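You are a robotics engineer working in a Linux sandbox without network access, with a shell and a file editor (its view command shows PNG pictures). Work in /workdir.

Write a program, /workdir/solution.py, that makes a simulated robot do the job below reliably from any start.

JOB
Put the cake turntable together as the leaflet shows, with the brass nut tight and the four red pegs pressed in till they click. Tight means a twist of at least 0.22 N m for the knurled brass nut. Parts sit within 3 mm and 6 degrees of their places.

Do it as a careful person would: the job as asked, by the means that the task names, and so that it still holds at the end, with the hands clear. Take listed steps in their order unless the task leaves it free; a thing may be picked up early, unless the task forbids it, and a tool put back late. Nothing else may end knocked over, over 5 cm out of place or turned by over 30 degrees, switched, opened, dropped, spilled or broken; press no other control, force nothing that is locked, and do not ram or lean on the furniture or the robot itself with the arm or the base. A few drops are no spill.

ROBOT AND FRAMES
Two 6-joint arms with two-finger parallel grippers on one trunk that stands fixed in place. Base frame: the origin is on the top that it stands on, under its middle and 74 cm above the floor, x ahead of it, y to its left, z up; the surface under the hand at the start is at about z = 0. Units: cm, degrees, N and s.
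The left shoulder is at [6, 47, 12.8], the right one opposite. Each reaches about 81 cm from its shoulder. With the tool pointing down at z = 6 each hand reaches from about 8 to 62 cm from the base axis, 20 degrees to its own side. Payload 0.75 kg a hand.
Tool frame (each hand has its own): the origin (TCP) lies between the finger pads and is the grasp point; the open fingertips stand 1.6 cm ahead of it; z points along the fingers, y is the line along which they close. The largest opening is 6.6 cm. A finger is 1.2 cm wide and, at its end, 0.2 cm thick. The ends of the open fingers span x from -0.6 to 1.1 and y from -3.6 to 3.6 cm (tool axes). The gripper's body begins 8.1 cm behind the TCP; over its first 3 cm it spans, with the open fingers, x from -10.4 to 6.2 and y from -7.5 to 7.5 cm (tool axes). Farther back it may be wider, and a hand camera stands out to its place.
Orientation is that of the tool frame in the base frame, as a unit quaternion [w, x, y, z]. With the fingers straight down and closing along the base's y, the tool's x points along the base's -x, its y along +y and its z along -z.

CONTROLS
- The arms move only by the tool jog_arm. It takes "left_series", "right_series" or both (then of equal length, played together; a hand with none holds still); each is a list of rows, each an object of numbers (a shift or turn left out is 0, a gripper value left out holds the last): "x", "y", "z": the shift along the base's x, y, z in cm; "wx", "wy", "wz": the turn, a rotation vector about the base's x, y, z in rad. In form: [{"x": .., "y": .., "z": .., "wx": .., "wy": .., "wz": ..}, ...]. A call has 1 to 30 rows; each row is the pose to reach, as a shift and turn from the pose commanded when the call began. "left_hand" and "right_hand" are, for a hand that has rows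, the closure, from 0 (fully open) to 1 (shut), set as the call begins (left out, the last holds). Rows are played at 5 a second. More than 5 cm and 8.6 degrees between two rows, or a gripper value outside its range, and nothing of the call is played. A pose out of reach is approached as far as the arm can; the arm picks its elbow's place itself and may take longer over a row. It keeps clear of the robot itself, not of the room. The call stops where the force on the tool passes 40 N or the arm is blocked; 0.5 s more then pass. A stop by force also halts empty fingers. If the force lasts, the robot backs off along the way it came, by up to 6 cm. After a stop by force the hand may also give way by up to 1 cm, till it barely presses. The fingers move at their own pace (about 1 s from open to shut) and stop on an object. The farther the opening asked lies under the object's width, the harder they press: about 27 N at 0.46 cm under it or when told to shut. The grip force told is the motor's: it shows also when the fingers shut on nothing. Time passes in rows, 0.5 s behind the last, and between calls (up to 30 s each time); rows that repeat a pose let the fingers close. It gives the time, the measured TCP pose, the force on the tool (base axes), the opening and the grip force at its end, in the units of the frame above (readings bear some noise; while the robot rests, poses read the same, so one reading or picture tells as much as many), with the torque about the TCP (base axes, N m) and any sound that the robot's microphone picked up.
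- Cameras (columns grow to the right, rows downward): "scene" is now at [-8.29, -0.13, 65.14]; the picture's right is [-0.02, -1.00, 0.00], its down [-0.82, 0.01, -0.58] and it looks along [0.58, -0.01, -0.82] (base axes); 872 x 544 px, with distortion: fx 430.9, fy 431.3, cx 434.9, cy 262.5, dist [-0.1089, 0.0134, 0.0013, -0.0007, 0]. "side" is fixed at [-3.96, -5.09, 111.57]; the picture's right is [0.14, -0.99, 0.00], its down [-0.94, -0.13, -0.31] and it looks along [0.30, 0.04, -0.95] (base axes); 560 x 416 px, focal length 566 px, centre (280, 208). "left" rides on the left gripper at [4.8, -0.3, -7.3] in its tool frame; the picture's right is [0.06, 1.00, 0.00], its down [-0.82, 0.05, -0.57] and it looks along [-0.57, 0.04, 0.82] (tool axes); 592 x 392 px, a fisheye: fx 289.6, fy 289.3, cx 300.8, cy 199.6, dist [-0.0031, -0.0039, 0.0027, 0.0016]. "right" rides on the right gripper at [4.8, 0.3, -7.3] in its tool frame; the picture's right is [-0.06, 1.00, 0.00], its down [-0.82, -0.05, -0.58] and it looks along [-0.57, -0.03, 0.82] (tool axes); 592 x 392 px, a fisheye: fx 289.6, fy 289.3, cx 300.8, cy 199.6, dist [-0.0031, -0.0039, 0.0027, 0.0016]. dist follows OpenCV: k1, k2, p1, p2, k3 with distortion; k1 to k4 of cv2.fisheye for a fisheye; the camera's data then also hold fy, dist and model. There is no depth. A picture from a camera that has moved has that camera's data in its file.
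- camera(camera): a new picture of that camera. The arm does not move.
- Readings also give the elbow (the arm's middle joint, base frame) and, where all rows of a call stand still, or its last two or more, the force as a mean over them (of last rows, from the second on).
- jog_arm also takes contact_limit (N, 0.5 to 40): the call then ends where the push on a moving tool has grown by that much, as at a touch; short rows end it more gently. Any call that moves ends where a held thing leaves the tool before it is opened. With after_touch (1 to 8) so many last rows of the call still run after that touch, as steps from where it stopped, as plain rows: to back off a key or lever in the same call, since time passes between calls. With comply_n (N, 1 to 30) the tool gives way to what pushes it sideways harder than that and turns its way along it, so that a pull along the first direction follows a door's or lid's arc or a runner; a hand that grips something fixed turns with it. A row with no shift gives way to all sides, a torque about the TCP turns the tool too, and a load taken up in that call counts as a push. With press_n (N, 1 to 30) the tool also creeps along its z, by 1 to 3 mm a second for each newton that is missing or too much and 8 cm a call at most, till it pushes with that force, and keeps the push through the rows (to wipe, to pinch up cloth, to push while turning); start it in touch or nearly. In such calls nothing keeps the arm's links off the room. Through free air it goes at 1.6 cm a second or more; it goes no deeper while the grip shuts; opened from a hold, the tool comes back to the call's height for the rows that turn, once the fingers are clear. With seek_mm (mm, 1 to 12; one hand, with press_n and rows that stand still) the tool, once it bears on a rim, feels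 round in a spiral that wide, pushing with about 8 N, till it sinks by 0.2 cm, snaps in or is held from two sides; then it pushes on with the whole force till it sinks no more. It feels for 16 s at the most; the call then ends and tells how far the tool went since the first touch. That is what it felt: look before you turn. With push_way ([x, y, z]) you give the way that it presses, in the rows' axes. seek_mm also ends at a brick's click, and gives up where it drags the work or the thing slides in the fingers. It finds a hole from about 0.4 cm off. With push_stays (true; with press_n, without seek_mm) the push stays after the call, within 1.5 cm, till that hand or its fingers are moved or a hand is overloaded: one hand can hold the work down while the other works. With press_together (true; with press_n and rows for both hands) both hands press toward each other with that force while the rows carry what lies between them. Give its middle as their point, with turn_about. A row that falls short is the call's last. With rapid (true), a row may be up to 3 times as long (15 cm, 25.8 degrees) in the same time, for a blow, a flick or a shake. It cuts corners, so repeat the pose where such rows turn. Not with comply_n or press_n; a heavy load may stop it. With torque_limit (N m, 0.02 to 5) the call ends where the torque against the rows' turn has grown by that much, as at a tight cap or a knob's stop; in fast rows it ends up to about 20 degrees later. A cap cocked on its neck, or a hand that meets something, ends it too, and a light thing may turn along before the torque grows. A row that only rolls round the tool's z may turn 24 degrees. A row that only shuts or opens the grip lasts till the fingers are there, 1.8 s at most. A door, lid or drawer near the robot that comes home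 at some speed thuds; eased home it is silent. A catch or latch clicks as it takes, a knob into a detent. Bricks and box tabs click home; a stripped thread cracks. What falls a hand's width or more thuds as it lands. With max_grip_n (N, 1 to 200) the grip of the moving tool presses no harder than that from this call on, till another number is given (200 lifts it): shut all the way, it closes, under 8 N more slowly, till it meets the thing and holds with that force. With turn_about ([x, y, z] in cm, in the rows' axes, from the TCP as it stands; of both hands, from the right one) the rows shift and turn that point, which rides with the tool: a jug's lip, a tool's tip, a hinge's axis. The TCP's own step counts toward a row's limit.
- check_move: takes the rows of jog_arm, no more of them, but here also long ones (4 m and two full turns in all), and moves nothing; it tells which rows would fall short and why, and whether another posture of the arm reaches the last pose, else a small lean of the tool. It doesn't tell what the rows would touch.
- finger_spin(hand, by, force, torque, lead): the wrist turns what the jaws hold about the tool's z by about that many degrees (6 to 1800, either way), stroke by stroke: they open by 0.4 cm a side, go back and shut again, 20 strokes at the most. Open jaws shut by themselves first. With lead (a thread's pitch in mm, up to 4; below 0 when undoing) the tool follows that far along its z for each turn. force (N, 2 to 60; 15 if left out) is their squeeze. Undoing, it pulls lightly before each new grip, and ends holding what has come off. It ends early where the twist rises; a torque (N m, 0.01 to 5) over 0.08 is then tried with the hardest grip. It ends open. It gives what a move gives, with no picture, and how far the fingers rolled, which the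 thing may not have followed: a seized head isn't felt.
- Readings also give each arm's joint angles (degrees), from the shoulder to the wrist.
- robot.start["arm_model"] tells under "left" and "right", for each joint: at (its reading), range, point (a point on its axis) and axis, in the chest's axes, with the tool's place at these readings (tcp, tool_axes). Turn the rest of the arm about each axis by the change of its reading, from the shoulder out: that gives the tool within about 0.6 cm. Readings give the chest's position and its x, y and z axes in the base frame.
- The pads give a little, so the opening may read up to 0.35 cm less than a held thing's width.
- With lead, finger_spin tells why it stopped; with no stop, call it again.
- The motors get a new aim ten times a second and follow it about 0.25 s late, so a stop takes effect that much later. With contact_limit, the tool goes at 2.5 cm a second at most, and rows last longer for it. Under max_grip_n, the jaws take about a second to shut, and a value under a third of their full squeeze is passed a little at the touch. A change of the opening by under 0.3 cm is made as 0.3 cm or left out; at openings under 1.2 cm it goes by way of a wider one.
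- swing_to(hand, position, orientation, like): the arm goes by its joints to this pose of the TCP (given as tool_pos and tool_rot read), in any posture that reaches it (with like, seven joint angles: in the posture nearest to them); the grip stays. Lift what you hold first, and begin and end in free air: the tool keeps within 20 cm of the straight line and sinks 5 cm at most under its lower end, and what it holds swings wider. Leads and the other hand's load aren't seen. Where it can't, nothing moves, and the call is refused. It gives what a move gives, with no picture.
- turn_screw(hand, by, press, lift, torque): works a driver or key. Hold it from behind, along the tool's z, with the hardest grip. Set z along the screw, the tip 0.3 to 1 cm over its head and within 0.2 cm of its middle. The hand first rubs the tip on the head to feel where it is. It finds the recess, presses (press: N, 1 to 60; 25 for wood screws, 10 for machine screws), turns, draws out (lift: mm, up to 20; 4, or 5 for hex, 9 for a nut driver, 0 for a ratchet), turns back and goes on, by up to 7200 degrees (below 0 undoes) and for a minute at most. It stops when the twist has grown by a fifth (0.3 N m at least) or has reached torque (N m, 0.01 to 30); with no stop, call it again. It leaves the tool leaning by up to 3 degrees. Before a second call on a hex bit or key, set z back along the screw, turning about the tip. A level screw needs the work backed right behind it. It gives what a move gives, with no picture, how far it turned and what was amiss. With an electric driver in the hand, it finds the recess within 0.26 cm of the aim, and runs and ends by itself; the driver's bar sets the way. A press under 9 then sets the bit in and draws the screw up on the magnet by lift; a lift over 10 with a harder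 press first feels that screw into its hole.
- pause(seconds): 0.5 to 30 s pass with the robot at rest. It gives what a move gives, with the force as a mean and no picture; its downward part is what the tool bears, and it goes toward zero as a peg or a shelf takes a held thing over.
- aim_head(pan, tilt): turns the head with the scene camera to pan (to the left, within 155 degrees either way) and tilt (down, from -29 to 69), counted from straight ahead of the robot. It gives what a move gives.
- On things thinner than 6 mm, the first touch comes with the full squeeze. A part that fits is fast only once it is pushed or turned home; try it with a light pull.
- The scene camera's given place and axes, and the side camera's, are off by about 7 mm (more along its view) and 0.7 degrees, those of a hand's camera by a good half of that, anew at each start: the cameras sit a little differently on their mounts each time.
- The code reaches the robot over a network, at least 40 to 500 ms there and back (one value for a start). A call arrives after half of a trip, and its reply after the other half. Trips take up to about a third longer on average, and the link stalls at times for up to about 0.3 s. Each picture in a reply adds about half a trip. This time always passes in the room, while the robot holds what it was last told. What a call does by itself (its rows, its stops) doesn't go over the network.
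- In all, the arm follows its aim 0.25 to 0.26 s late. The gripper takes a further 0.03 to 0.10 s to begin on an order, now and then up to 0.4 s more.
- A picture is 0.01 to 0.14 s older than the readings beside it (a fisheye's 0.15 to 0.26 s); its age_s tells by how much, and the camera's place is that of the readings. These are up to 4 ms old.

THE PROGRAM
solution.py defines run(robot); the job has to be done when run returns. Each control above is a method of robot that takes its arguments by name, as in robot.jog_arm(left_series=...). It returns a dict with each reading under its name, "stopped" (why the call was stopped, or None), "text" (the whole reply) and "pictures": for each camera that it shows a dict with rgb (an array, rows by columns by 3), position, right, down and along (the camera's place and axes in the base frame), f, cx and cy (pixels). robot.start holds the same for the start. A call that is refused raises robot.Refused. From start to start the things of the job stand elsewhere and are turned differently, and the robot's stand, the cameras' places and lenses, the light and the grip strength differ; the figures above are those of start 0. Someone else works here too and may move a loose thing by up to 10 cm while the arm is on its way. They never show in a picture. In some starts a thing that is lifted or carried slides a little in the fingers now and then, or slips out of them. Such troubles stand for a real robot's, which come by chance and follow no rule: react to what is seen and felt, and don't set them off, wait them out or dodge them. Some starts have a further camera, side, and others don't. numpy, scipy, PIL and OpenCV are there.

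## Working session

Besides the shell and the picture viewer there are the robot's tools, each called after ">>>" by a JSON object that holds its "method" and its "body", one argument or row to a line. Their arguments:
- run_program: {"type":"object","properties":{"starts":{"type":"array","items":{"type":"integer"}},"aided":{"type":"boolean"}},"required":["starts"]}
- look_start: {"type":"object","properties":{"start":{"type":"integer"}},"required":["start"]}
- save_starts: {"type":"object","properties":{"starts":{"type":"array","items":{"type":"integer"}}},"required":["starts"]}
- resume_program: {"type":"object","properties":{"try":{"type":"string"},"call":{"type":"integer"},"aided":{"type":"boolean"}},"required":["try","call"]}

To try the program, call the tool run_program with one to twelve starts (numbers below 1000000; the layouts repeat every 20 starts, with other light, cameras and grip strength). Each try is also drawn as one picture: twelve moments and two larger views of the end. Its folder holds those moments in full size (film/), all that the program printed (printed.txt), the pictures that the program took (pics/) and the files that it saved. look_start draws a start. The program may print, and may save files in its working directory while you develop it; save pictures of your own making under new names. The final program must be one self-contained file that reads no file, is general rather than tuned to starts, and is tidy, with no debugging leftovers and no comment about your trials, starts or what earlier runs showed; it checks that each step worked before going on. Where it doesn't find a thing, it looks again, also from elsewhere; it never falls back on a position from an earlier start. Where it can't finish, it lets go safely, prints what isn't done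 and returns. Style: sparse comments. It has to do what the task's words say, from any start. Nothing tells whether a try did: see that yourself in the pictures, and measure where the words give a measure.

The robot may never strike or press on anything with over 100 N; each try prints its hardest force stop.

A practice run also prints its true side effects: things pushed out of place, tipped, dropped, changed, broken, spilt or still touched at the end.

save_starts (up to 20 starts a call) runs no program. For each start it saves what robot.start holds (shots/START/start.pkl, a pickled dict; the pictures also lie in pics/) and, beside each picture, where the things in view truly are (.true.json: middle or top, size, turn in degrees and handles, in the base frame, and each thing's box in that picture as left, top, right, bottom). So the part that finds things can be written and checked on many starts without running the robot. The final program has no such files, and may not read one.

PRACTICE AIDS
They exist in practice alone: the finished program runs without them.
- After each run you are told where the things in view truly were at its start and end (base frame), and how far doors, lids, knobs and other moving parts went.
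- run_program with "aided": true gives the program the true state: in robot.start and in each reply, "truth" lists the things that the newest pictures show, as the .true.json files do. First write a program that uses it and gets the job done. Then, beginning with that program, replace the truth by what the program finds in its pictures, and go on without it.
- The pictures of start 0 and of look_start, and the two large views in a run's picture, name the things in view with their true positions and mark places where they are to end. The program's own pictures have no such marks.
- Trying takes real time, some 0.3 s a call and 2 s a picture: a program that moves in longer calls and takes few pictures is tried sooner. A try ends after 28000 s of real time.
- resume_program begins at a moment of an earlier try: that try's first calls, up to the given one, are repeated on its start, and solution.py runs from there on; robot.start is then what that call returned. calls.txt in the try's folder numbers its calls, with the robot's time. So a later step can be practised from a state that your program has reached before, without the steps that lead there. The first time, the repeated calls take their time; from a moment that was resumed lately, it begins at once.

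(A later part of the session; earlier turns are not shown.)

```bash
cd /workdir; cat src/f_job.py
```

```text
# Height of the fingertips at which a hand passes over everything.
CLEAR = 13.5
# The parts that lie free on the table.
LOOSE = ('cover', 'nut', 'platter')
# The least twist read at the wrist when the nut counts as tight, in N m; the wrist's friction is part of it.
TIGHT = .36
# Where a peg is aimed, one try after another, from where its hole is seen.
PEG_TRIES = np.vstack([np.zeros((2, 3)), .12 * np.array([X, -X, Y, -Y]), .2 * radials(8)])


class Job:
    def __init__(self, robot):
        self.robot = robot
        self.left, self.right = self.arms = Arm(robot, 'left'), Arm(robot, 'right')
        self.left.partner, self.right.partner = self.right, self.left
        self.scene, self.askew = {}, set()
        self.in_rack, self.in_base = set(range(8)), set()
        self.in_stand, self.in_platter = set(range(5)), set()
        self.done, self.doubts = [], []
        self.pan = self.base_place = self.nut = None
        self.misses = 0
        self.clear = CLEAR
        self.heights = {'base': BASE_TOP, 'rack': RACK_TOP, 'stand': STAND_TOP, 'cover': MAT + COVER_PLATE,
                        'nut': MAT + NUT, 'platter': MAT + PLATTER}

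    def shape(self, name):
        if name == 'cover' and name in self.done:
            return lambda eye: covered_shape(eye, 'nut' in self.done, 'spindle' in self.done)
        return {'base': lambda eye: base_shape(eye, self.in_base), 'rack': lambda eye: rack_shape(eye, self.in_rack),
                'stand': lambda eye: stand_shape(eye, self.in_stand), 'cover': cover_shape, 'nut': nut_shape,
                'platter': lambda eye: platter_shape(eye, self.in_platter)}[name]

    def park(self, *arms):
        for arm in arms or self.arms:
            home = frame((29, .96 * arm.chain.shoulder[1], 22), DOWN)
            if gap(arm.pose, home) > 4:
                arm.travel(home, self.clear + 3)

    def overviews(self):
        """Pictures of the table from one place after another."""
        self.park()
        for pan in (0, 25, -25):
            if pan != self.pan:
                self.pan = pan
                self.robot.aim_head(pan=pan, tilt=55)
            yield View(self.robot.camera(camera='scene')['pictures']['scene'])
        if 'side' in self.robot.start['pictures']:
            yield View(self.robot.camera(camera='side')['pictures']['side'])
        for arm in self.arms:
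            if not arm.part:
                arm.travel(leaning((26, .4 * arm.chain.shoulder[1], 30), arm.heading(40 * X), 35), self.clear + 3, opening=FULL_OPENING)
                view = arm.look()
                self.park(arm)
                yield view

    def survey(self, *names):
        """Finds things anywhere on the table; a loose part may also lie tilted or on top of something."""
        missing = list(names)
        for view in self.overviews():
            for name in list(missing):
                fit = find_level(view, name, self.shape(name), self.heights[name])
                self.askew.discard(name)
                if not fit.good(.85) and name in LOOSE and name not in self.done:
                    tilted = find_askew(view, name, self.shape(name), self.heights[name])
                    if tilted.good(fit.share + .1):
                        fit = tilted
                        self.askew.add(name)
                say('scene', name, show(fit.pose), fit.seen, fit.share, self.askew)  #dev
                snap(view, 'scene_' + name, (self.shape(name), fit.pose))  #dev
                if fit.good(.6):
                    self.scene[name] = fit.pose
                    missing.remove(name)
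                    for arm in self.arms:
                        arm.seen.pop(name, None)
            if not missing:
                return
        raise Failed(f'the {missing[0]} is not to be seen')

    def where(self, arm, name):
        """A thing's pose as this arm knows it."""
        pose = arm.seen.get(name)
        if pose is None:
            pose = shifted(self.scene[name], 0 if arm.scene_shift is None else arm.scene_shift)
        return pose if name in self.askew else upright((*pose[:2, 3], self.heights[name]), yaw_of(pose))

    def spot(self, arm, name, view=None):
        """Measures a thing with a hand's camera; None if it is not where it should be."""
        view, shape = view or arm.look(), self.shape(name)
        guess, fresh = self.where(arm, name), name not in arm.seen
        if name in self.askew:
            fit = view.hunt(shape, guess, (4, 4, 3) if fresh else (1, 1, 1), (0,) if name == 'nut' else (-15, 0, 15))
        elif name == 'platter' and name in self.done:
            fit = self.spot_platter(arm, view, guess)
        else:
            fit = arm.measure(view, shape, guess, 2.2 if fresh else .8)
            if not fit.good():
                fit = arm.measure(view, shape, guess, 4, (-8, 0, 8))
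        say(arm.side, name, show(fit.pose), fit.seen, fit.share, np.degrees(arm.offsets).round(1))  #dev
        snap(view, name, (shape, fit.pose))  #dev
        if not fit.good():
            return None
        if fresh and gap(fit.pose, guess) < 3 and name not in self.askew:
            for other in self.arms:
                if other is arm or other.scene_shift is None:
                    other.scene_shift = (fit.pose - self.scene[name])[:3, 3] * [1, 1, 0]
        arm.seen[name] = fit.pose
        return fit.pose

    def spot_platter(self, arm, view, guess):
        """The mounted platter spins freely, so its turn is searched for by its holes and pegs."""
        fit = arm.measure(view, lambda eye: platter_face(eye, self.in_platter), guess, .8)
        if not fit.good():
            fit = arm.measure(view, platter_rim, guess, 4)
        marks = best_of(view.refine(lambda eye: platter_marks(eye, self.in_platter), fit.pose @ upright((0, 0, 0), yaw),
                                    (.05, .05, .01, .01, .01, 2), reaches=(6, 4, 2.5)) for yaw in sorted(range(-42, 46, 3), key=abs))
        say('marks', off(marks.pose, fit.pose), marks.seen, marks.share)  #dev
        if marks.good(.65, 10) or marks.good(.5, 25):
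            fit.pose = frame(fit.pose[:3, 3], marks.pose[:3, :3])
        return fit

    def approach(self, arm, name, grasp, heights, opening, tolerance=(.12, .15, 2)):
        """Comes down to a grasp on a thing in steps, looking at each; gives the last view."""
        level = 0
        for _ in range(len(heights) + 8):
            pose = arm.seen[name] if level else self.where(arm, name)
            goal = arm.within_reach(shifted(grasp(pose), heights[level] * Z))
            if level:
                arm.move(goal, step=1.2, opening=opening)
                say('miss', off(goal, arm.pose))  #dev
            else:
                arm.travel(goal, self.clear, opening=FULL_OPENING)
            if not heights[level]:
                arm.settle(goal, tolerance)
            view = arm.look()
            found = self.spot(arm, name, view)
            if found is None:
                self.survey(name)
                level = 0
            elif gap(found, pose) > (.3 if not heights[level] else 2.5):
                level = max(level - 1, 0)
            elif level == len(heights) - 1:
                return view
            else:
                level += 1
        raise Failed(f'the hand could not be brought to the {name}')

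    def prepare(self):
        self.park()
        for arm in self.arms:
            for roll in (0, 30, -30, 60):
                if roll:
                    arm.roll(roll, 20)
                if arm.calibrate():
                    break
        self.survey(*self.heights)

    def relocate(self, arm, name, pose):
        """Notes that an arm has brought a thing to a new place."""
        self.scene[name] = shifted(pose, 0 if arm.scene_shift is None else -arm.scene_shift)
        for other in self.arms:
            other.seen.pop(name, None)
        arm.seen[name] = pose

    def mounted(self, arm, name, pose):
        self.done.append(name)
        self.askew.discard(name)
        self.heights[name] = BASE_TOP + COVER_PLATE if name == 'cover' else PLATTER_TOP
        self.relocate(arm, name, pose)

    def obstacles(self, arm):
        """Upright cylinders around all things, by name: x, y, radius, top."""
        def at(pose, radius, top):
            return (*pose[:2, 3], radius, top)

        base, rack, stand = (self.where(arm, name) for name in ('cover' if 'cover' in self.done else 'base', 'rack', 'stand'))
        things = {'base': [at(base, BASE_RADIUS, BASE_TOP + 1.3), at(base, HUB_RADIUS, BASE_TOP + SPINDLE_TOP)],
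                  'rack': [at(rack @ rack_slot(k), 2.4, RACK_TOP + 1.3 * (k in self.in_rack)) for k in np.arange(0, 7.1, .5)],
                  'stand': [at(stand @ frame(y * Y), 1.7, STAND_TOP) for y in np.arange(-10, 10.1, 2)]
                  + [at(stand @ stand_slot(k), PEG_RADIUS, STAND_TOP + stand_slot(k)[2, 3]) for k in self.in_stand]}
        for name, radius in zip(LOOSE, (BASE_RADIUS, NUT_RADIUS, PLATTER_RADIUS)):
            if name not in self.done:
                things[name] = [at(self.where(arm, name), radius, self.where(arm, name)[2, 3])]
        if 'platter' in self.done:
            things['base'].append(at(base, PLATTER_RADIUS, PLATTER_TOP + PEG_HEAD))
        return things

    def room(self, things, hand, opening):
        """How far a hand stays from the nearest of some obstacles."""
        points, things = carry(hand, hand_points(opening))[:, None], np.vstack(list(things.values()))
        return float(np.maximum(length(points[..., :2] - things[:, :2]) - things[:, 2], points[..., 2] - things[:, 3]).min())

    def plan_slide(self):
        """The arm and shift that bring the base where both arms reach it; an arm is strong only along itself."""
        here, things = self.where(self.left, 'base')[:3, 3], self.obstacles(self.left)
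        things = np.vstack([circles for name, circles in things.items() if name != 'base'])

        def crowding(spots):
            room = length(spots[:, None, :2] - things[:, :2]) - things[:, 2] - BASE_RADIUS
            return np.maximum(1.7 - room.min(1), 0) ** 2

        def cost(spots):
            left, right = (length((spots - arm.chain.shoulder)[:, :2]) for arm in self.arms)
            return np.maximum(abs(left - 52) - 1.8, 0) ** 2 + .25 * np.maximum(right - 62, 0) ** 2 + 3 * crowding(spots)

        best = (cost(here[None])[0] - 1.5, None, None)
        for arm, skew, sign in itertools.product(self.arms, (-12, -6, 0, 6, 12), SIDES):
            shifts = np.arange(1, 12, .25)[:, None] * (turn(Z, arm.heading(here) + skew) @ X * sign)
            costs = cost(here + shifts) + 5 * np.maximum.accumulate(crowding(here + shifts) - crowding(here[None]) > 1)
            costs += .03 * length(shifts) + .01 * abs(skew)
            if costs.min() < best[0]:
                best = (costs.min(), arm, shifts[costs.argmin()])
        return best[1:]

    def place_base(self):
        for _ in range(8):
            self.watch(self.left, 'base')
            arm, shift = self.plan_slide()
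            if arm is None:
                break
            here = self.where(arm, 'base')[:3, 3]
            far = max((here, here + shift), key=lambda place: length(place - arm.chain.shoulder))
            for skew in (55, 45, 30, 0):
                heading = arm.heading(here) - np.sign(arm.chain.shoulder[1]) * skew
                lean = arm.lean_for(far + 2 * Z, heading, 15, 35, 6)
                if lean is not None and arm.reaches(leaning(far + 2 * Z, heading, lean), 3):
                    break
            if lean is None:
                raise Failed('the base is out of reach')
            self.park(arm.partner)
            self.approach(arm, 'base', lambda base: leaning(carry(base, .8 * Z), heading, lean) @ frame(-lean / 90 * X),
                          (6, 3, 0), 5.5, (.25, .3, 3))
            if gap(self.where(arm, 'base'), frame(here)) < 2.5:
                start = arm.pose
                arm.grip(0)
                say('drag', arm.side, shift, heading, lean, arm.opening)  #dev
                arm.haul(shift)
                arm.seen['base'] = shifted(arm.seen['base'], (arm.pose - start)[:3, 3] * [1, 1, 0])
                arm.grip(FULL_OPENING)
            arm.move(shifted(arm.pose, 5 * Z))
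            if self.spot(arm, 'base') is None:
                self.survey('base')
            else:
                self.relocate(arm, 'base', arm.seen['base'])
        self.base_place = self.scene['base']

    def watch(self, arm, name):
        """Sets a hand where its camera overlooks a thing."""
        def vantage(pose):
            heading = arm.heading(pose[:3, 3])
            return leaning(pose[:3, 3] + turn(Z, heading) @ (-12, 0, 14), heading, 30)

        if gap(arm.partner.pose, self.where(arm, name)) < 22:
            self.park(arm.partner)
        self.approach(arm, name, vantage, (1,), FULL_OPENING)

    def take(self, arm, part, held, *lift):
        """Shuts the hand on a part and lifts it."""
        lift = lift or [arm.within_reach(shifted(arm.pose, 3 * Z))]
        arm.part, arm.held, arm.picked, arm.origin = part, held, held, (arm.opening, arm.pose, lift)
        arm.grip(0)
        arm.move(*lift, step=1)
        say('width', part.name, arm.opening, show(held))  #dev
        self.check_hold(arm)

    def release(self, arm, opening, *retreat):
        arm.relax()
        arm.part = None
        arm.grip(opening)
        arm.move(*retreat or [arm.within_reach(shifted(arm.pose, 3.5 * Z))], step=1.5)

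    def put_back(self, arm):
        """Sets down what a hand holds where it was taken from."""
        opening, pose, lift = arm.origin
        arm.travel(lift[-1], self.clear + 1, step=2)
        arm.move(*lift[-2::-1], shifted(pose, 1.2 * Z), step=1)
        arm.settle(shifted(pose, 1.2 * Z), (.08, .3, 2), tries=3)
        arm.sink(pose, np.zeros(3))
        self.release(arm, opening, arm.within_reach(arm.pose @ frame(-5 * Z)))

    def check_slide(self, arm, held, shift, tilt):
        """A part that has slid or tipped too far in the fingers is set down level, to be taken anew."""
        if tilt_of(inverse(arm.picked) @ held) > tilt or abs((held - arm.picked)[0, 3]) > shift:
            opening, pose, _ = arm.origin
            pose = pose @ arm.picked @ inverse(held)
            arm.origin = opening, pose, [shifted(pose, 4 * Z)]
            name = arm.part.name
            self.put_back(arm)
            raise Failed(f'the {name} had slid in the fingers')

    def secure(self, arm):
        """Follows up a part that is not properly in the hand."""
        part = arm.part
        arm.grip(0, 5)
        if not arm.holds(part):
            say('LOST', part.name, arm.opening)  #dev
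            if arm.opening > .3:
                self.put_back(arm)
            arm.part = None
            if part.name in LOOSE:
                self.survey(part.name)

    def check_hold(self, arm):
        if not arm.holds(arm.part):
            raise Failed(f'the {arm.part.name} left the hand')
< truncated lines 307-546 >
...                      - abs(skew) / 200 - 9 * (not arm.reaches(shifted(grasp(pose, natural + skew), 3 * Z))))

    def lean(self, arm, place, heading, least):
        lean = arm.lean_for(place, heading, least)
        if lean is None:
            raise Failed('the turntable is out of reach')
        return lean

    def standing(self, place, heading, lean, held):
        """The hand's pose in which a held part stands upright at a place."""
        rotation = leaning(place, heading, lean)[:3, :3]
        return frame(place, spin(np.cross(rotation @ held[:3, 2], Z)) @ rotation) @ frame(-held[:3, 3])

    def nut_grasp(self, nut, heading, depth=NUT - .2):
        """Holds the nut on the axis that the hand rolls about."""
        return tipped(nut) @ leaning(-depth * Z, heading, 0) @ frame(.26 * X)

    def start_nut(self):
        """Sets the nut on the post, and keeps hold of it."""
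        arm = self.left
        self.park(self.right)
        if not arm.part:
            first = self.free_heading(arm, 'nut', self.nut_grasp, 5.8)
            view = self.approach(arm, 'nut', lambda nut: self.nut_grasp(nut, first), (9, 3, 0), 5.8, (.1, .15, 1))
            if gap(arm.seen['nut'], self.where(arm, 'cover')) < .4 and tilt_of(arm.seen['nut']) < 8:
                return arm.seen['nut']
            held = inverse(view.hand) @ arm.seen['nut']
            held[1, 3] = 0
            self.take(arm, NUT_PART, held)
        heading = arm.heading(self.where(arm, 'cover')[:3, 3])
        goal, held = self.aim(arm, 'cover', lambda cover, held: self.standing(carry(cover, (HUB + NUT) * Z), heading, 0, held),
                              POST - COVER_PLATE - HUB + .6, .05)
        above = arm.sink(shifted(goal, -.1 * Z), held[:3, 3], .25)
        cover, held = self.sight(arm, 'cover')
        say('nut sunk', above, (arm.pose @ held - cover)[:3, 3], truth('nut'), truth('base'))  #dev
        if gap(arm.pose @ held, cover) > .3:
            self.withdraw(arm, 1.5)
        arm.part = None
        return arm.pose @ held

    def nut_on_post(self, arm):
        """Looks for the nut on the post; tells how far it is above its seat."""
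        for again in (False, True):
            if again:
                arm.move(shifted(arm.pose, 2 * Z), step=1)
            view = arm.look()
            fit = arm.inspect(view, nut_face, inverse(view.hand) @ upright(self.nut[:3, 3]), (.6, .6, .6, .5, .5, .1), (1, 1, .6))
            snap(view, 'nuttop', (nut_face, view.hand @ fit.pose))  #dev
            view.hide(view.hand @ fit.pose, cylinder(HUB_RADIUS + .1, -POST - .5, .2))
            cover, nut = self.spot(arm, 'cover', view), view.hand @ fit.pose
            say('nut', cover is not None and (nut - cover)[:3, 3], fit.seen, fit.share, truth('nut'), truth('base'))  #dev
            if cover is not None and fit.good(.5) and gap(nut, cover) < .5:
                ray = (nut - view.pose)[:3, 3]
                top = nut[2, 3] + ray[2] * ((cover - nut)[:2, 3] @ ray[:2]) / (ray[:2] @ ray[:2])
                self.nut = upright((*cover[:2, 3], top))
                say('high', top - cover[2, 3] - HUB - NUT)  #dev
                return top - cover[2, 3] - HUB - NUT
        self.askew.add('nut')
        self.relocate(arm, 'nut', self.nut)
        self.nut = None
        raise Failed('the nut is not on the post')

    def fit_nut(self):
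        """Turns the nut stroke by stroke till it is down and has proved tight in two grips."""
        arm = self.left
        if self.nut is None:
            self.nut = self.start_nut()
        else:
            arm.grip(FULL_OPENING)
            heading = arm.heading(self.nut[:3, 3])
            self.approach(arm, 'cover', lambda cover: self.nut_grasp(shifted(cover, (HUB + NUT + .8) * Z), heading), (5, 1), FULL_OPENING)
        high, proofs, slips = 1.0, 0, 0
        for _ in range(14):
            start = np.degrees(arm.joints[5])
            stopped = arm.holds(NUT_PART) and not arm.roll(160, 10 if high > .3 else 3, torque_limit=.15)
            tight = stopped and arm.tighten(max(TIGHT, TIGHT + .07 - .025 * slips)) and arm.holds(NUT_PART)
            turned, slips = np.degrees(arm.joints[5]) - start, slips + (stopped and not tight)
            say('stroke', turned, arm.opening, arm.twist, arm.force)  #dev
            arm.grip(FULL_OPENING)
            if not tight or np.degrees(arm.joints[5]) > 100:
                arm.roll(-160, 20)
            high = self.nut_on_post(arm)
            proofs = proofs * (turned < 25) + (tight and high < .4)
            if proofs == 2:
                self.release(arm, FULL_OPENING)
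                self.done.append('nut')
                return self.relocate(arm, 'cover', arm.seen['cover'])
            arm.settle(self.nut_grasp(self.nut, yaw_of(arm.pose) + 180, min(.9, high + NUT - .32)), (.08, .12, 1.2), tries=4)
            arm.grip(0)
            arm.sink(shifted(arm.pose, -.4 * Z), np.zeros(3))
        raise Failed('the nut did not come tight')

    def pick_upright(self, arm, part, slot, lean, depth):
        """Takes the spindle or a peg from the stand, with the fingertips a depth below its top."""
        opening = part.width + 1.5

        def grasp(stand, heading):
            return leaning(carry(stand @ stand_slot(slot), -depth * Z), heading, lean) @ frame(-.1 * X)

        self.in_stand.discard(slot)
        heading = self.free_heading(arm, None, grasp, opening)
        self.in_stand.add(slot)
        view = self.approach(arm, 'stand', lambda stand: grasp(stand, heading), (7, 2.5, 0), opening)
        seat = upright((arm.seen['stand'] @ stand_slot(slot))[:3, 3])
        held = inverse(view.hand) @ seat
        held[1, 3] = 0
        self.take(arm, part, held)

    def spindle_stands(self, view, cover):
        """A seated spindle hides the post's teal bore and does not show across the nut's face."""
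        bore = view.colours(carry(cover, (POST - COVER_PLATE) * Z + .3 * radials(12))) @ CUES[TEAL]
        view.hide(cover @ frame((SPINDLE_TOP - COVER_PLATE) * Z), cylinder(SPINDLE_RADIUS + .15, POST - SPINDLE_TOP, .15))
        face = view.colours(carry(cover, (HUB + NUT + .1) * Z + 1.9 * radials(60))) @ CUES[BRASS]
        say('bore', np.sort(bore)[-3], np.sort(face / np.minimum(np.roll(face, 7), np.roll(face, -7)))[:3], len(face))  #dev
        return np.sum(bore > .25) < 3 and np.sum(face < .4 * np.minimum(np.roll(face, 7), np.roll(face, -7))) < 2

    def fit_spindle(self):
        arm = self.left
        centre = self.where(arm, 'cover')[:3, 3]
        heading = arm.heading(centre)
        lean = self.lean(arm, centre + 7 * Z, heading, 15)
        if not arm.part:
            self.pick_upright(arm, SPINDLE_PART, 0, lean, .9)
        depth, top = SPINDLE - SPINDLE_TOP + POST, (SPINDLE_TOP - COVER_PLATE) * Z

        goal, held = self.aim(arm, 'cover', lambda cover, held: self.standing(carry(cover, top), heading, lean, held),
                              depth + .4, .04, lambda eye: ring(POST_BORE, (POST - COVER_PLATE) * Z, 36, DARK), .8)
        if self.insert(arm, goal, carry(held, -SPINDLE * Z), depth) > .75:
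            self.withdraw(arm, depth)
        self.deliver(arm, 'cover', self.spindle_stands)
        self.in_stand.discard(0)
        self.done.append('spindle')
        say(truth('spindle'), truth('base'))  #dev

    def rim_grasp(self, platter, heading, pitch):
        """The hand with one finger above and one below the platter's rim."""
        return tipped(platter) @ leaning(turn(Z, heading) @ (-8, 0, -.15), heading, 90 - pitch) @ upright((0, 0, 0), 90)

    def pick_platter(self, arm):
        platter, cover = self.where(arm, 'platter'), self.where(arm, 'cover')
        swing = wrap(yaw_of(cover) - yaw_of(platter), 45)
        things = self.obstacles(arm)
        del things['platter']

        def merit(heading):
            pick = self.rim_grasp(platter, heading, 30)
            place = self.rim_grasp(frame((*cover[:2, 3], PLATTER_TOP)), heading + swing, 0)
            rooms = self.room(things, pick, 4), self.room({'': things['stand'] + things['rack']}, place, 3)
            return min(*rooms, 2.5) - abs(heading + 85) / 100 - 9 * (not (arm.reaches(pick) and arm.reaches(place)))

        heading = max(range(-125, -44, 10), key=merit)
        say('heading', heading, merit(heading), swing)  #dev
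        self.approach(arm, 'platter', lambda pose: self.rim_grasp(pose, heading, 30) @ frame(-4 * Z), (8, 3, 0), 4, (.2, .15, 1.5))
        platter = arm.seen['platter']
        grasp = self.rim_grasp(platter, heading, 30)
        arm.move(grasp, step=1)
        arm.settle(grasp, (.15, .2, 2), tries=3)
        level = inverse(self.rim_grasp(frame(), heading, 0)) @ upright(turn(Z, heading) @ (.45, 0, .3), yaw_of(platter))
        self.take(arm, PLATTER_PART, frame(rotation=turn(X, 8)) @ level,
                  *[self.rim_grasp(frame((*platter[:2, 3], max(z, platter[2, 3] + up))), heading, pitch)
                    for z, up, pitch in ((12, 4, 0), (18, 7, -6))])

    def fit_platter(self):
        arm, watcher = self.arms
        if not arm.part:
            self.park(arm)
            self.watch(watcher, 'cover')
            self.pick_platter(arm)
        cover = self.where(arm, 'cover')
        yaw = 45 * round((yaw_of(arm.pose @ arm.held) - yaw_of(cover)) / 45)

        def home(cover, held):
            seat = cover @ upright((PLATTER_TOP - self.heights['cover']) * Z, yaw)
            hand = seat @ inverse(held)
            excess = max(np.degrees(np.arcsin(hand[2, 2])) - 6, 0)
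            return frame(seat[:3, 3], turn(unit(np.cross(Z, hand[:3, 2])), excess) @ seat[:3, :3]) @ inverse(held)

        arm.travel(shifted(home(cover, arm.held), 7 * Z), self.clear, step=1.6)
        goal = self.line_up(arm, 'cover', [frame(rotation=turn(X, droop)) @ arm.held for droop in (0, -5, 5)], home, 1.5)
        point, lying = arm.held[:3, 3], arm.held
        for wobble in np.vstack([np.zeros(3), .2 * radials(5), .36 * radials(7)]):
            if wobble.any():
                arm.settle(shifted(goal, wobble + 1.4 * Z), (.07, .3, 2), point, 3)
            for _ in range(2):
                arm.sink(shifted(goal, wobble - .15 * Z), point, .25)
                lying = self.watched(arm, 'cover', platter_shape, [lying], (.5, .5, .8))
                if (arm.pose @ lying)[2, 3] < PLATTER_TOP + .3:
                    return self.leave_platter(arm, arm.pose @ lying)
        self.withdraw(arm, 3)

    def leave_platter(self, arm, platter):
        self.release(arm, 2.6, arm.pose @ frame(-5 * Z))
        self.askew.add('platter')
        self.relocate(arm, 'platter', platter)
        self.clear = CLEAR + 2.5
        self.park(arm)
        platter = arm.pose @ self.watched(arm, 'cover', platter_shape, [inverse(arm.pose) @ platter], (.5, .5, .8))
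        if platter[2, 3] > PLATTER_TOP + .4 or tilt_of(platter) > 3 or gap(platter, self.where(arm, 'cover')) > .6:
            raise Failed('the platter is not seated')
        self.mounted(arm, 'platter', platter)

    def fit_peg(self):
        arm, k, slot = self.left, len(self.in_platter), max(self.in_stand)
        self.park(self.right)
        hole = (self.where(arm, 'platter') @ peg_hole(k))[:3, 3]
        heading = arm.heading(hole)
        lean = self.lean(arm, hole + 4 * Z, heading, 20)
        if not arm.part:
            self.pick_upright(arm, PEG_PART, slot, lean, .95)
        aside = turn(Z, heading) @ PEG_TRIES[self.misses]
        goal, held = self.aim(arm, 'platter', lambda platter, held: self.standing(carry(platter @ peg_hole(k), PEG_HEAD * Z) + aside, heading, lean, held),
                              PEG - PEG_HEAD + .3, .04, lambda eye: ring(.4, peg_hole(k)[:3, 3], 28, DARK), .8)
        arm.held, point = held, carry(held, -PEG * Z)
        arm.sounds.clear()
        arm.sink(shifted(goal, .1 * Z), point, .25)
        touch = carry(arm.pose, point)[2]
        say('sunk', carry(goal, point) - carry(arm.pose, point), arm.force)  #dev
        for force in (12, 16, 20, 23):
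            arm.press(force, 5)
            say('press', force, carry(goal, point) - carry(arm.pose, point), arm.force)  #dev
            if arm.heard('snap') or force > 12 and touch - carry(arm.pose, point)[2] < .15:
                break
        # The click can come late, and lifting a peg that has clicked would lift the platter.
        arm.relax()
        if not arm.heard('snap'):
            self.withdraw(arm, 1.2)
        self.in_stand.discard(slot)
        self.in_platter.add(k)
        self.release(arm, 3.3)
        if not self.seated(arm, 'platter', lambda view, platter: self.sits(view, peg_shape, platter @ peg_hole(k) @ frame(PEG_HEAD * Z))):
            self.doubts.append(f'peg {k + 1} clicked, but was not seen in its hole')
        say(truth('peg', hole, 2), truth('platter'), truth('base'))  #dev

    def persist(self, step, tries=6):
        """Repeats a step that has failed, from where things are then."""
        for self.misses in range(tries):
            checkpoint(self, step.__name__)  #dev
            try:
                return step()
            except (Failed, self.robot.Refused) as trouble:
                say('TROUBLE', trouble)  #dev
                if self.misses == tries - 1:
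                    raise
            for arm in self.arms:
                if arm.part:
                    self.secure(arm)

    def assemble(self):
        if not self.scene:
            self.persist(self.prepare, 2)
        while 'cover' not in self.done:
            if self.base_place is None or gap(self.where(self.right, 'base'), self.base_place) > 4:
                self.persist(self.place_base, 3)
            self.persist(self.fit_roller if self.in_rack else self.fit_cover)
        for name, step in (('nut', self.fit_nut), ('spindle', self.fit_spindle), ('platter', self.fit_platter)):
            if name not in self.done:
                self.persist(step)
        while self.in_stand:
            self.persist(self.fit_peg, len(PEG_TRIES))

    def clear_away(self, arm):
        if arm.part and arm.holds(arm.part):
            self.put_back(arm)
        elif arm.opening < FULL_OPENING - .5:
            arm.grip(min(arm.opening + 1.5, FULL_OPENING))
        self.park(arm)

    def left_undone(self):
        return ([f'{8 - len(self.in_base)} rollers'] * (len(self.in_base) < 8)
                + [f'the {name}' for name in ('cover', 'nut', 'spindle', 'platter') if name not in self.done]
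                + [f'{4 - len(self.in_platter)} pegs'] * (len(self.in_platter) < 4) + self.doubts)

    def work(self):
        for step in (self.assemble, lambda: self.clear_away(self.left), lambda: self.clear_away(self.right)):
            try:
                step()
            except Exception as trouble:
                note(_tb.format_exc())  #dev
                print('Gave up:', trouble)
        undone = self.left_undone()
        print('Not done: ' + ', '.join(undone) if undone else 'The turntable is assembled.')


def run(robot):
    Job(robot).work()
```

```bash
cd /workdir; sed -n 305,548p src/f_job.py
```

```text
        if not arm.holds(arm.part):
            raise Failed(f'the {arm.part.name} left the hand')

    def sight(self, arm, name, detail=None):
        """Measures a held part and the thing under it in one picture; a detail of that thing counts most."""
        self.check_hold(arm)
        view, part = arm.look(), arm.part
        close = view.linear() if part is PEG_PART else view
        fit = arm.inspect(close, part.shape, arm.held, part.shift, (.4, .15, .4))
        if not fit.good(.75, 15):
            slid = best_of(arm.inspect(close, part.shape, frame(arm.picked[:3, 3], turn(Y, pitch) @ arm.picked[:3, :3]),
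                                       (.6, .1, .6, 2, 8, 2), (1, .15, 1)) for pitch in (0, -15, 15))
            say('slid', off(slid.pose, arm.held), slid.seen, slid.share)  #dev
            if slid.good(max(.65, fit.share + .15), 15):
                fit, arm.held = slid, slid.pose
        say('held', off(fit.pose, arm.held), fit.seen, fit.share, arm.opening)  #dev
        snap(view, 'held', (part.shape, view.hand @ fit.pose))  #dev
        held = fit.pose if fit.good(.5, 10) else arm.held
        if part is NUT_PART:
            self.check_slide(arm, held, .35, 6)
        view.hide(view.hand @ held, *part.hulls)
        pose = self.spot(arm, name, view)
        if pose is None:
            self.survey(name)
            raise Failed(f'the {name} was not where it had been')
        if detail:
            fit = view.refine(detail, pose, (.15, .15, .005, .01, .01, .01), reaches=(5, 4, 3, 2.5))
            say('detail', off(fit.pose, pose)[:2], fit.seen, fit.share)  #dev
            pose = fit.pose if fit.good(.7, 12) else pose
        return pose, held

    def aim(self, arm, name, home, hover, tolerance=.06, detail=None, rise=0):
        """Carries a part over its place on a thing and lines it up; gives the hand's final pose and the part's hold."""
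        arm.travel(arm.within_reach(shifted(home(self.where(arm, name), arm.held), (hover + 2) * Z)), self.clear + 1)
        for step in range(8):
            pose, held = self.sight(arm, name, detail)
            goal, point = home(pose, held), held[:3, 3]

            def miss():
                return length((carry(goal, point) - carry(arm.pose, point))[:2])

            say('to go', carry(goal, point) - carry(arm.pose, point))  #dev
            if step and miss() < .45:
                if rise:
                    arm.move(shifted(goal, (hover + .15) * Z), step=.5)
                arm.settle(shifted(goal, hover * Z), (tolerance, .28, 1.5), point, 5)
                say('settled', carry(goal, point) - carry(arm.pose, point))  #dev
                if miss() < tolerance + .03 + .01 * step:
                    self.check_hold(arm)
                    return goal, held
                arm.move(arm.within_reach(shifted(goal, (hover + rise + 1) * Z)), step=1)
            arm.move(shifted(goal, (hover + rise + .2) * Z), step=1)
        raise Failed(f'the {arm.part.name} could not be lined up')

    def insert(self, arm, goal, point, depth, force=5):
        """Lowers a part that meets its hole's rim depth above its place, feeling for the hole if need be; tells what is left."""
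        first = max(depth - 1.0, 0)
        above = arm.sink(shifted(goal, first * Z), point, .25) + first
        say('insert', depth, above, carry(goal, point) - carry(arm.pose, point), arm.force)  #dev
        if above > depth - .3:
            arm.press(force, seek_mm=4)
            goal = shifted(goal, (carry(arm.pose, point) - carry(goal, point)) * [1, 1, 0])
            above = (carry(arm.pose, point) - carry(goal, point))[2]
        if .2 < above < depth - .3:
            above = arm.sink(shifted(goal, -.2 * Z), point) - .2
        say('inserted', carry(goal, point) - carry(arm.pose, point), arm.force)  #dev
        return above

    def withdraw(self, arm, height):
        arm.relax()
        arm.move(arm.within_reach(shifted(arm.pose, height * Z)), step=.6)
        raise Failed(f'the {arm.part.name} did not go in')

    def sits(self, view, shape, seat, play=.35):
        """Whether a picture shows a part in its seat."""
        fit = view.refine(shape, seat, (.1, .1, .06, .5, .5, 2), reaches=(5, 4, 3, 2.5))
        say('sits', off(fit.pose, seat), fit.seen, fit.share)  #dev
        snap(view, 'sits', (shape, fit.pose))  #dev
        return fit.good(.55, 12) and gap(fit.pose, seat) < play and abs(fit.pose[2, 3] - seat[2, 3]) < .3

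    def seated(self, arm, name, check):
        """Looks, if need be a second time from higher up, whether a check on a thing holds."""
        for again in (False, True):
            if again:
                arm.move(arm.within_reach(shifted(arm.pose, 1.5 * Z)), step=1)
            view = arm.look()
            found = self.spot(arm, name, view)
            if found is not None and check(view, found):
                return True
        return False

    def deliver(self, arm, name, check):
        """Lets a part go and looks whether it is in its seat on a thing; if not, takes it up again."""
        part, pose = arm.part, arm.pose
        self.release(arm, 3)
        if not self.seated(arm, name, check):
            arm.move(pose, step=1)
            arm.settle(pose, (.15, .2, 2), tries=3)
            arm.part = part
            arm.grip(0)
            self.withdraw(arm, 3)

    def roller_grasp(self, arm, seat):
        """Heading and lean with which an arm reaches a roller's seat, or None."""
        natural = arm.heading(seat[:3, 3])
        heading = natural + wrap(yaw_of(seat) + 90 - natural, 180)
        lean = arm.lean_for(seat[:3, 3] + 3.6 * Z, heading, 10)
        return None if lean is None else (heading, lean)

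    def pick_roller(self, arm):
        slot = min(self.in_rack)
        heading, lean = self.roller_grasp(arm, self.where(arm, 'rack') @ rack_slot(slot))

        def grasp(rack):
            square = heading + wrap(yaw_of(rack) + 90 - heading, 180)
            return leaning((rack @ rack_slot(slot))[:3, 3], square, lean) @ frame((0, 0, -.6 - abs(lean) / 130))

        view = self.approach(arm, 'rack', grasp, (7, 2.5, 0), 3.0)
        seat = arm.seen['rack'] @ rack_slot(slot)
        self.take(arm, ROLLER_PART, frame(carry(inverse(view.hand), seat[:3, 3]) * [1, 0, 1], turn(Z, 90)))

    def seat_roller(self, arm, k):
        heading, lean = self.roller_grasp(arm, self.where(arm, 'base') @ pocket(k))

        def home(base, held):
            square = heading + wrap(yaw_of(base @ pocket(k)) + 90 - heading, 180)
            return leaning((base @ pocket(k))[:3, 3], square, lean) @ frame(-held[:3, 3])

        goal, held = self.aim(arm, 'base', home, 2.5)
        above = arm.sink(goal, held[:3, 3])
        if above > .6:
            above = arm.sink(goal, held[:3, 3])
        say('down', above, carry(goal, held[:3, 3]) - carry(arm.pose, held[:3, 3]), arm.force)  #dev
        if above > 1:
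            self.withdraw(arm, 2)
        self.in_base.add(k)
        try:
            self.deliver(arm, 'base', lambda view, base: self.sits(view, sunk_roller, base @ pocket(k)))
        except Failed:
            self.in_base.discard(k)
            raise
        self.in_rack.discard(min(self.in_rack))
        say(truth('roller', (arm.seen['base'] @ pocket(k))[:3, 3]))  #dev

    def fit_roller(self):
        """The left arm fills the pockets that lie far from the right one, as long as it reaches the rack."""
        left, right = self.arms
        seats = {k: self.where(right, 'base') @ pocket(k) for k in range(8) if k not in self.in_base}
        order = sorted(seats, key=lambda k: -length(seats[k][:3, 3] - right.chain.shoulder))
        at_hand = sum(bool(self.roller_grasp(left, self.where(left, 'rack') @ rack_slot(k))) for k in self.in_rack)
        far = [k for k in order[:at_hand] if (self.roller_grasp(right, seats[k]) or (0, 90))[1] > 25]
        arm = left if left.part or far and not right.part else right
        choice = [k for k in (far[::-1] if arm is left else []) + order if self.roller_grasp(arm, seats[k])]
        if not choice:
            raise Failed('the pockets are out of reach')
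        k = choice[0]
        self.park(arm.partner)
        if not arm.part:
            self.pick_roller(arm)
        self.seat_roller(arm, k)

    def shared(self, arm, name):
        """A thing's pose for this arm, with the turn that the other hand has seen."""
        return frame(self.where(arm, name)[:3, 3], arm.partner.seen[name][:3, :3])

    def watched(self, arm, name, shape, holds, span):
        """How a disc sits in a hand, as the other hand's camera sees it above a thing."""
        watcher = arm.partner
        view, hand = watcher.look(), watcher.seen[name] @ inverse(self.shared(arm, name)) @ arm.pose
        view.hide(hand, *hand_hulls(arm.opening))
        fit = best_of(view.search(shape, hand @ held, span, (2, 2, 2, 5, 5, 5)) for held in holds)
        if not fit.good(.6):
            fit = best_of([fit, view.hunt(shape, hand @ holds[0], (3, 3, 2), (-10, 0, 10))])
        snap(view, 'watched', (shape, fit.pose))  #dev
        say('watched', off(fit.pose, watcher.seen[name]), fit.seen, fit.share, arm.opening, truth('platter' if name == 'cover' else 'cover'))  #dev
        if not fit.good(.45):
            raise Failed(f'the part over the {name} is not to be seen')
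        return inverse(hand) @ fit.pose

    def line_up(self, arm, name, holds, home, hover):
        """Brings a held disc over its place on a thing; gives the hand's final pose."""
        for step in range(9):
            self.check_hold(arm)
            arm.held = held = self.watched(arm, name, arm.part.shape, holds, (.5, .5, .5) if step else (2, 2, 1.2))
            if arm.part is COVER_PART:
                self.check_slide(arm, held, 1, 8)
            holds, goal = [held], home(self.shared(arm, name), held)
            miss = difference(shifted(goal, hover * Z) @ held, arm.pose @ held)
            if length(miss[:2]) < .08 + .015 * step and abs(miss[2]) < .4 and np.degrees(length(miss[3:])) < 2 + .25 * step:
                return goal
            if miss[2] < -2:
                arm.move(shifted(goal, (hover + .8) * Z), step=1)
            else:
                arm.settle(shifted(goal, hover * Z), (.05, .3, 1.5), held[:3, 3], 2)
        raise Failed(f'the {arm.part.name} could not be lined up')

    def fit_cover(self):
        arm, watcher = self.right, self.left
        base = self.where(arm, 'base')
        heading = arm.heading(base[:3, 3])
        if not arm.part:
            self.park(watcher)
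            cover = self.where(arm, 'cover')
            lean, natural = self.lean(arm, base[:3, 3] + 5 * Z, heading, 10), arm.heading(cover[:3, 3])
            first = natural + wrap(heading + yaw_of(cover) - yaw_of(base) - natural, 45)
            view = self.approach(arm, 'cover', lambda pose: tipped(pose) @ leaning((.15 + lean / 115) * Z, first, lean) @ frame(-.15 * X),
                                 (6, 2.5, 0), FULL_OPENING)
            held = inverse(view.hand) @ arm.seen['cover']
            held[1, 3] = 0
            self.take(arm, COVER_PART, held)
        self.watch(watcher, 'base')
        yaw = 45 * round((yaw_of(leaning(Z, heading, 0) @ arm.held) - yaw_of(base)) / 45)

        def home(base, held):
            return base @ upright(COVER_PLATE * Z, yaw) @ inverse(held)

        arm.travel(shifted(home(self.where(arm, 'base'), arm.held), (POST + 1.8) * Z), self.clear, step=2.5)
        goal = self.line_up(arm, 'base', [arm.held], home, POST + .6)
        self.insert(arm, goal, arm.held[:3, 3], POST)
        cover = arm.pose @ self.watched(arm, 'base', COVER_PART.shape, [arm.held], (.5, .5, 1))
        if cover[2, 3] > BASE_TOP + COVER_PLATE + .7:
            self.withdraw(arm, POST + .5)
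        arm.relax()
        arm.grip(FULL_OPENING)
        view = watcher.look()
        view.hide(watcher.seen['base'] @ inverse(self.shared(arm, 'base')) @ arm.pose, *hand_hulls(arm.opening))
        seat = frame((*cover[:2, 3] + (watcher.seen['base'] - self.shared(arm, 'base'))[:2, 3], watcher.seen['base'][2, 3] + COVER_PLATE),
                     watcher.seen['base'][:3, :3])
        if not self.sits(view, covered_shape, seat, .6):
            arm.grip(0)
            self.withdraw(arm, POST + .5)
        self.release(arm, FULL_OPENING, arm.within_reach(shifted(arm.pose, 5 * Z)))
        self.mounted(watcher, 'cover', seat)
        say(truth('cover'), truth('base'))  #dev

    def free_heading(self, arm, name, grasp, opening):
        """The heading nearest to the arm's own at which the hand has room around a thing."""
        pose = self.where(arm, name or 'stand')
        things = {other: circles for other, circles in self.obstacles(arm).items() if other != name}
        natural = arm.heading(pose[:3, 3])
        return natural + max(range(-105, 106, 15), key=lambda skew: min(self.room(things, grasp(pose, natural + skew), opening), 1.5)
                             - abs(skew) / 200 - 9 * (not arm.reaches(shifted(grasp(pose, natural + skew), 3 * Z))))

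    def lean(self, arm, place, heading, least):
```

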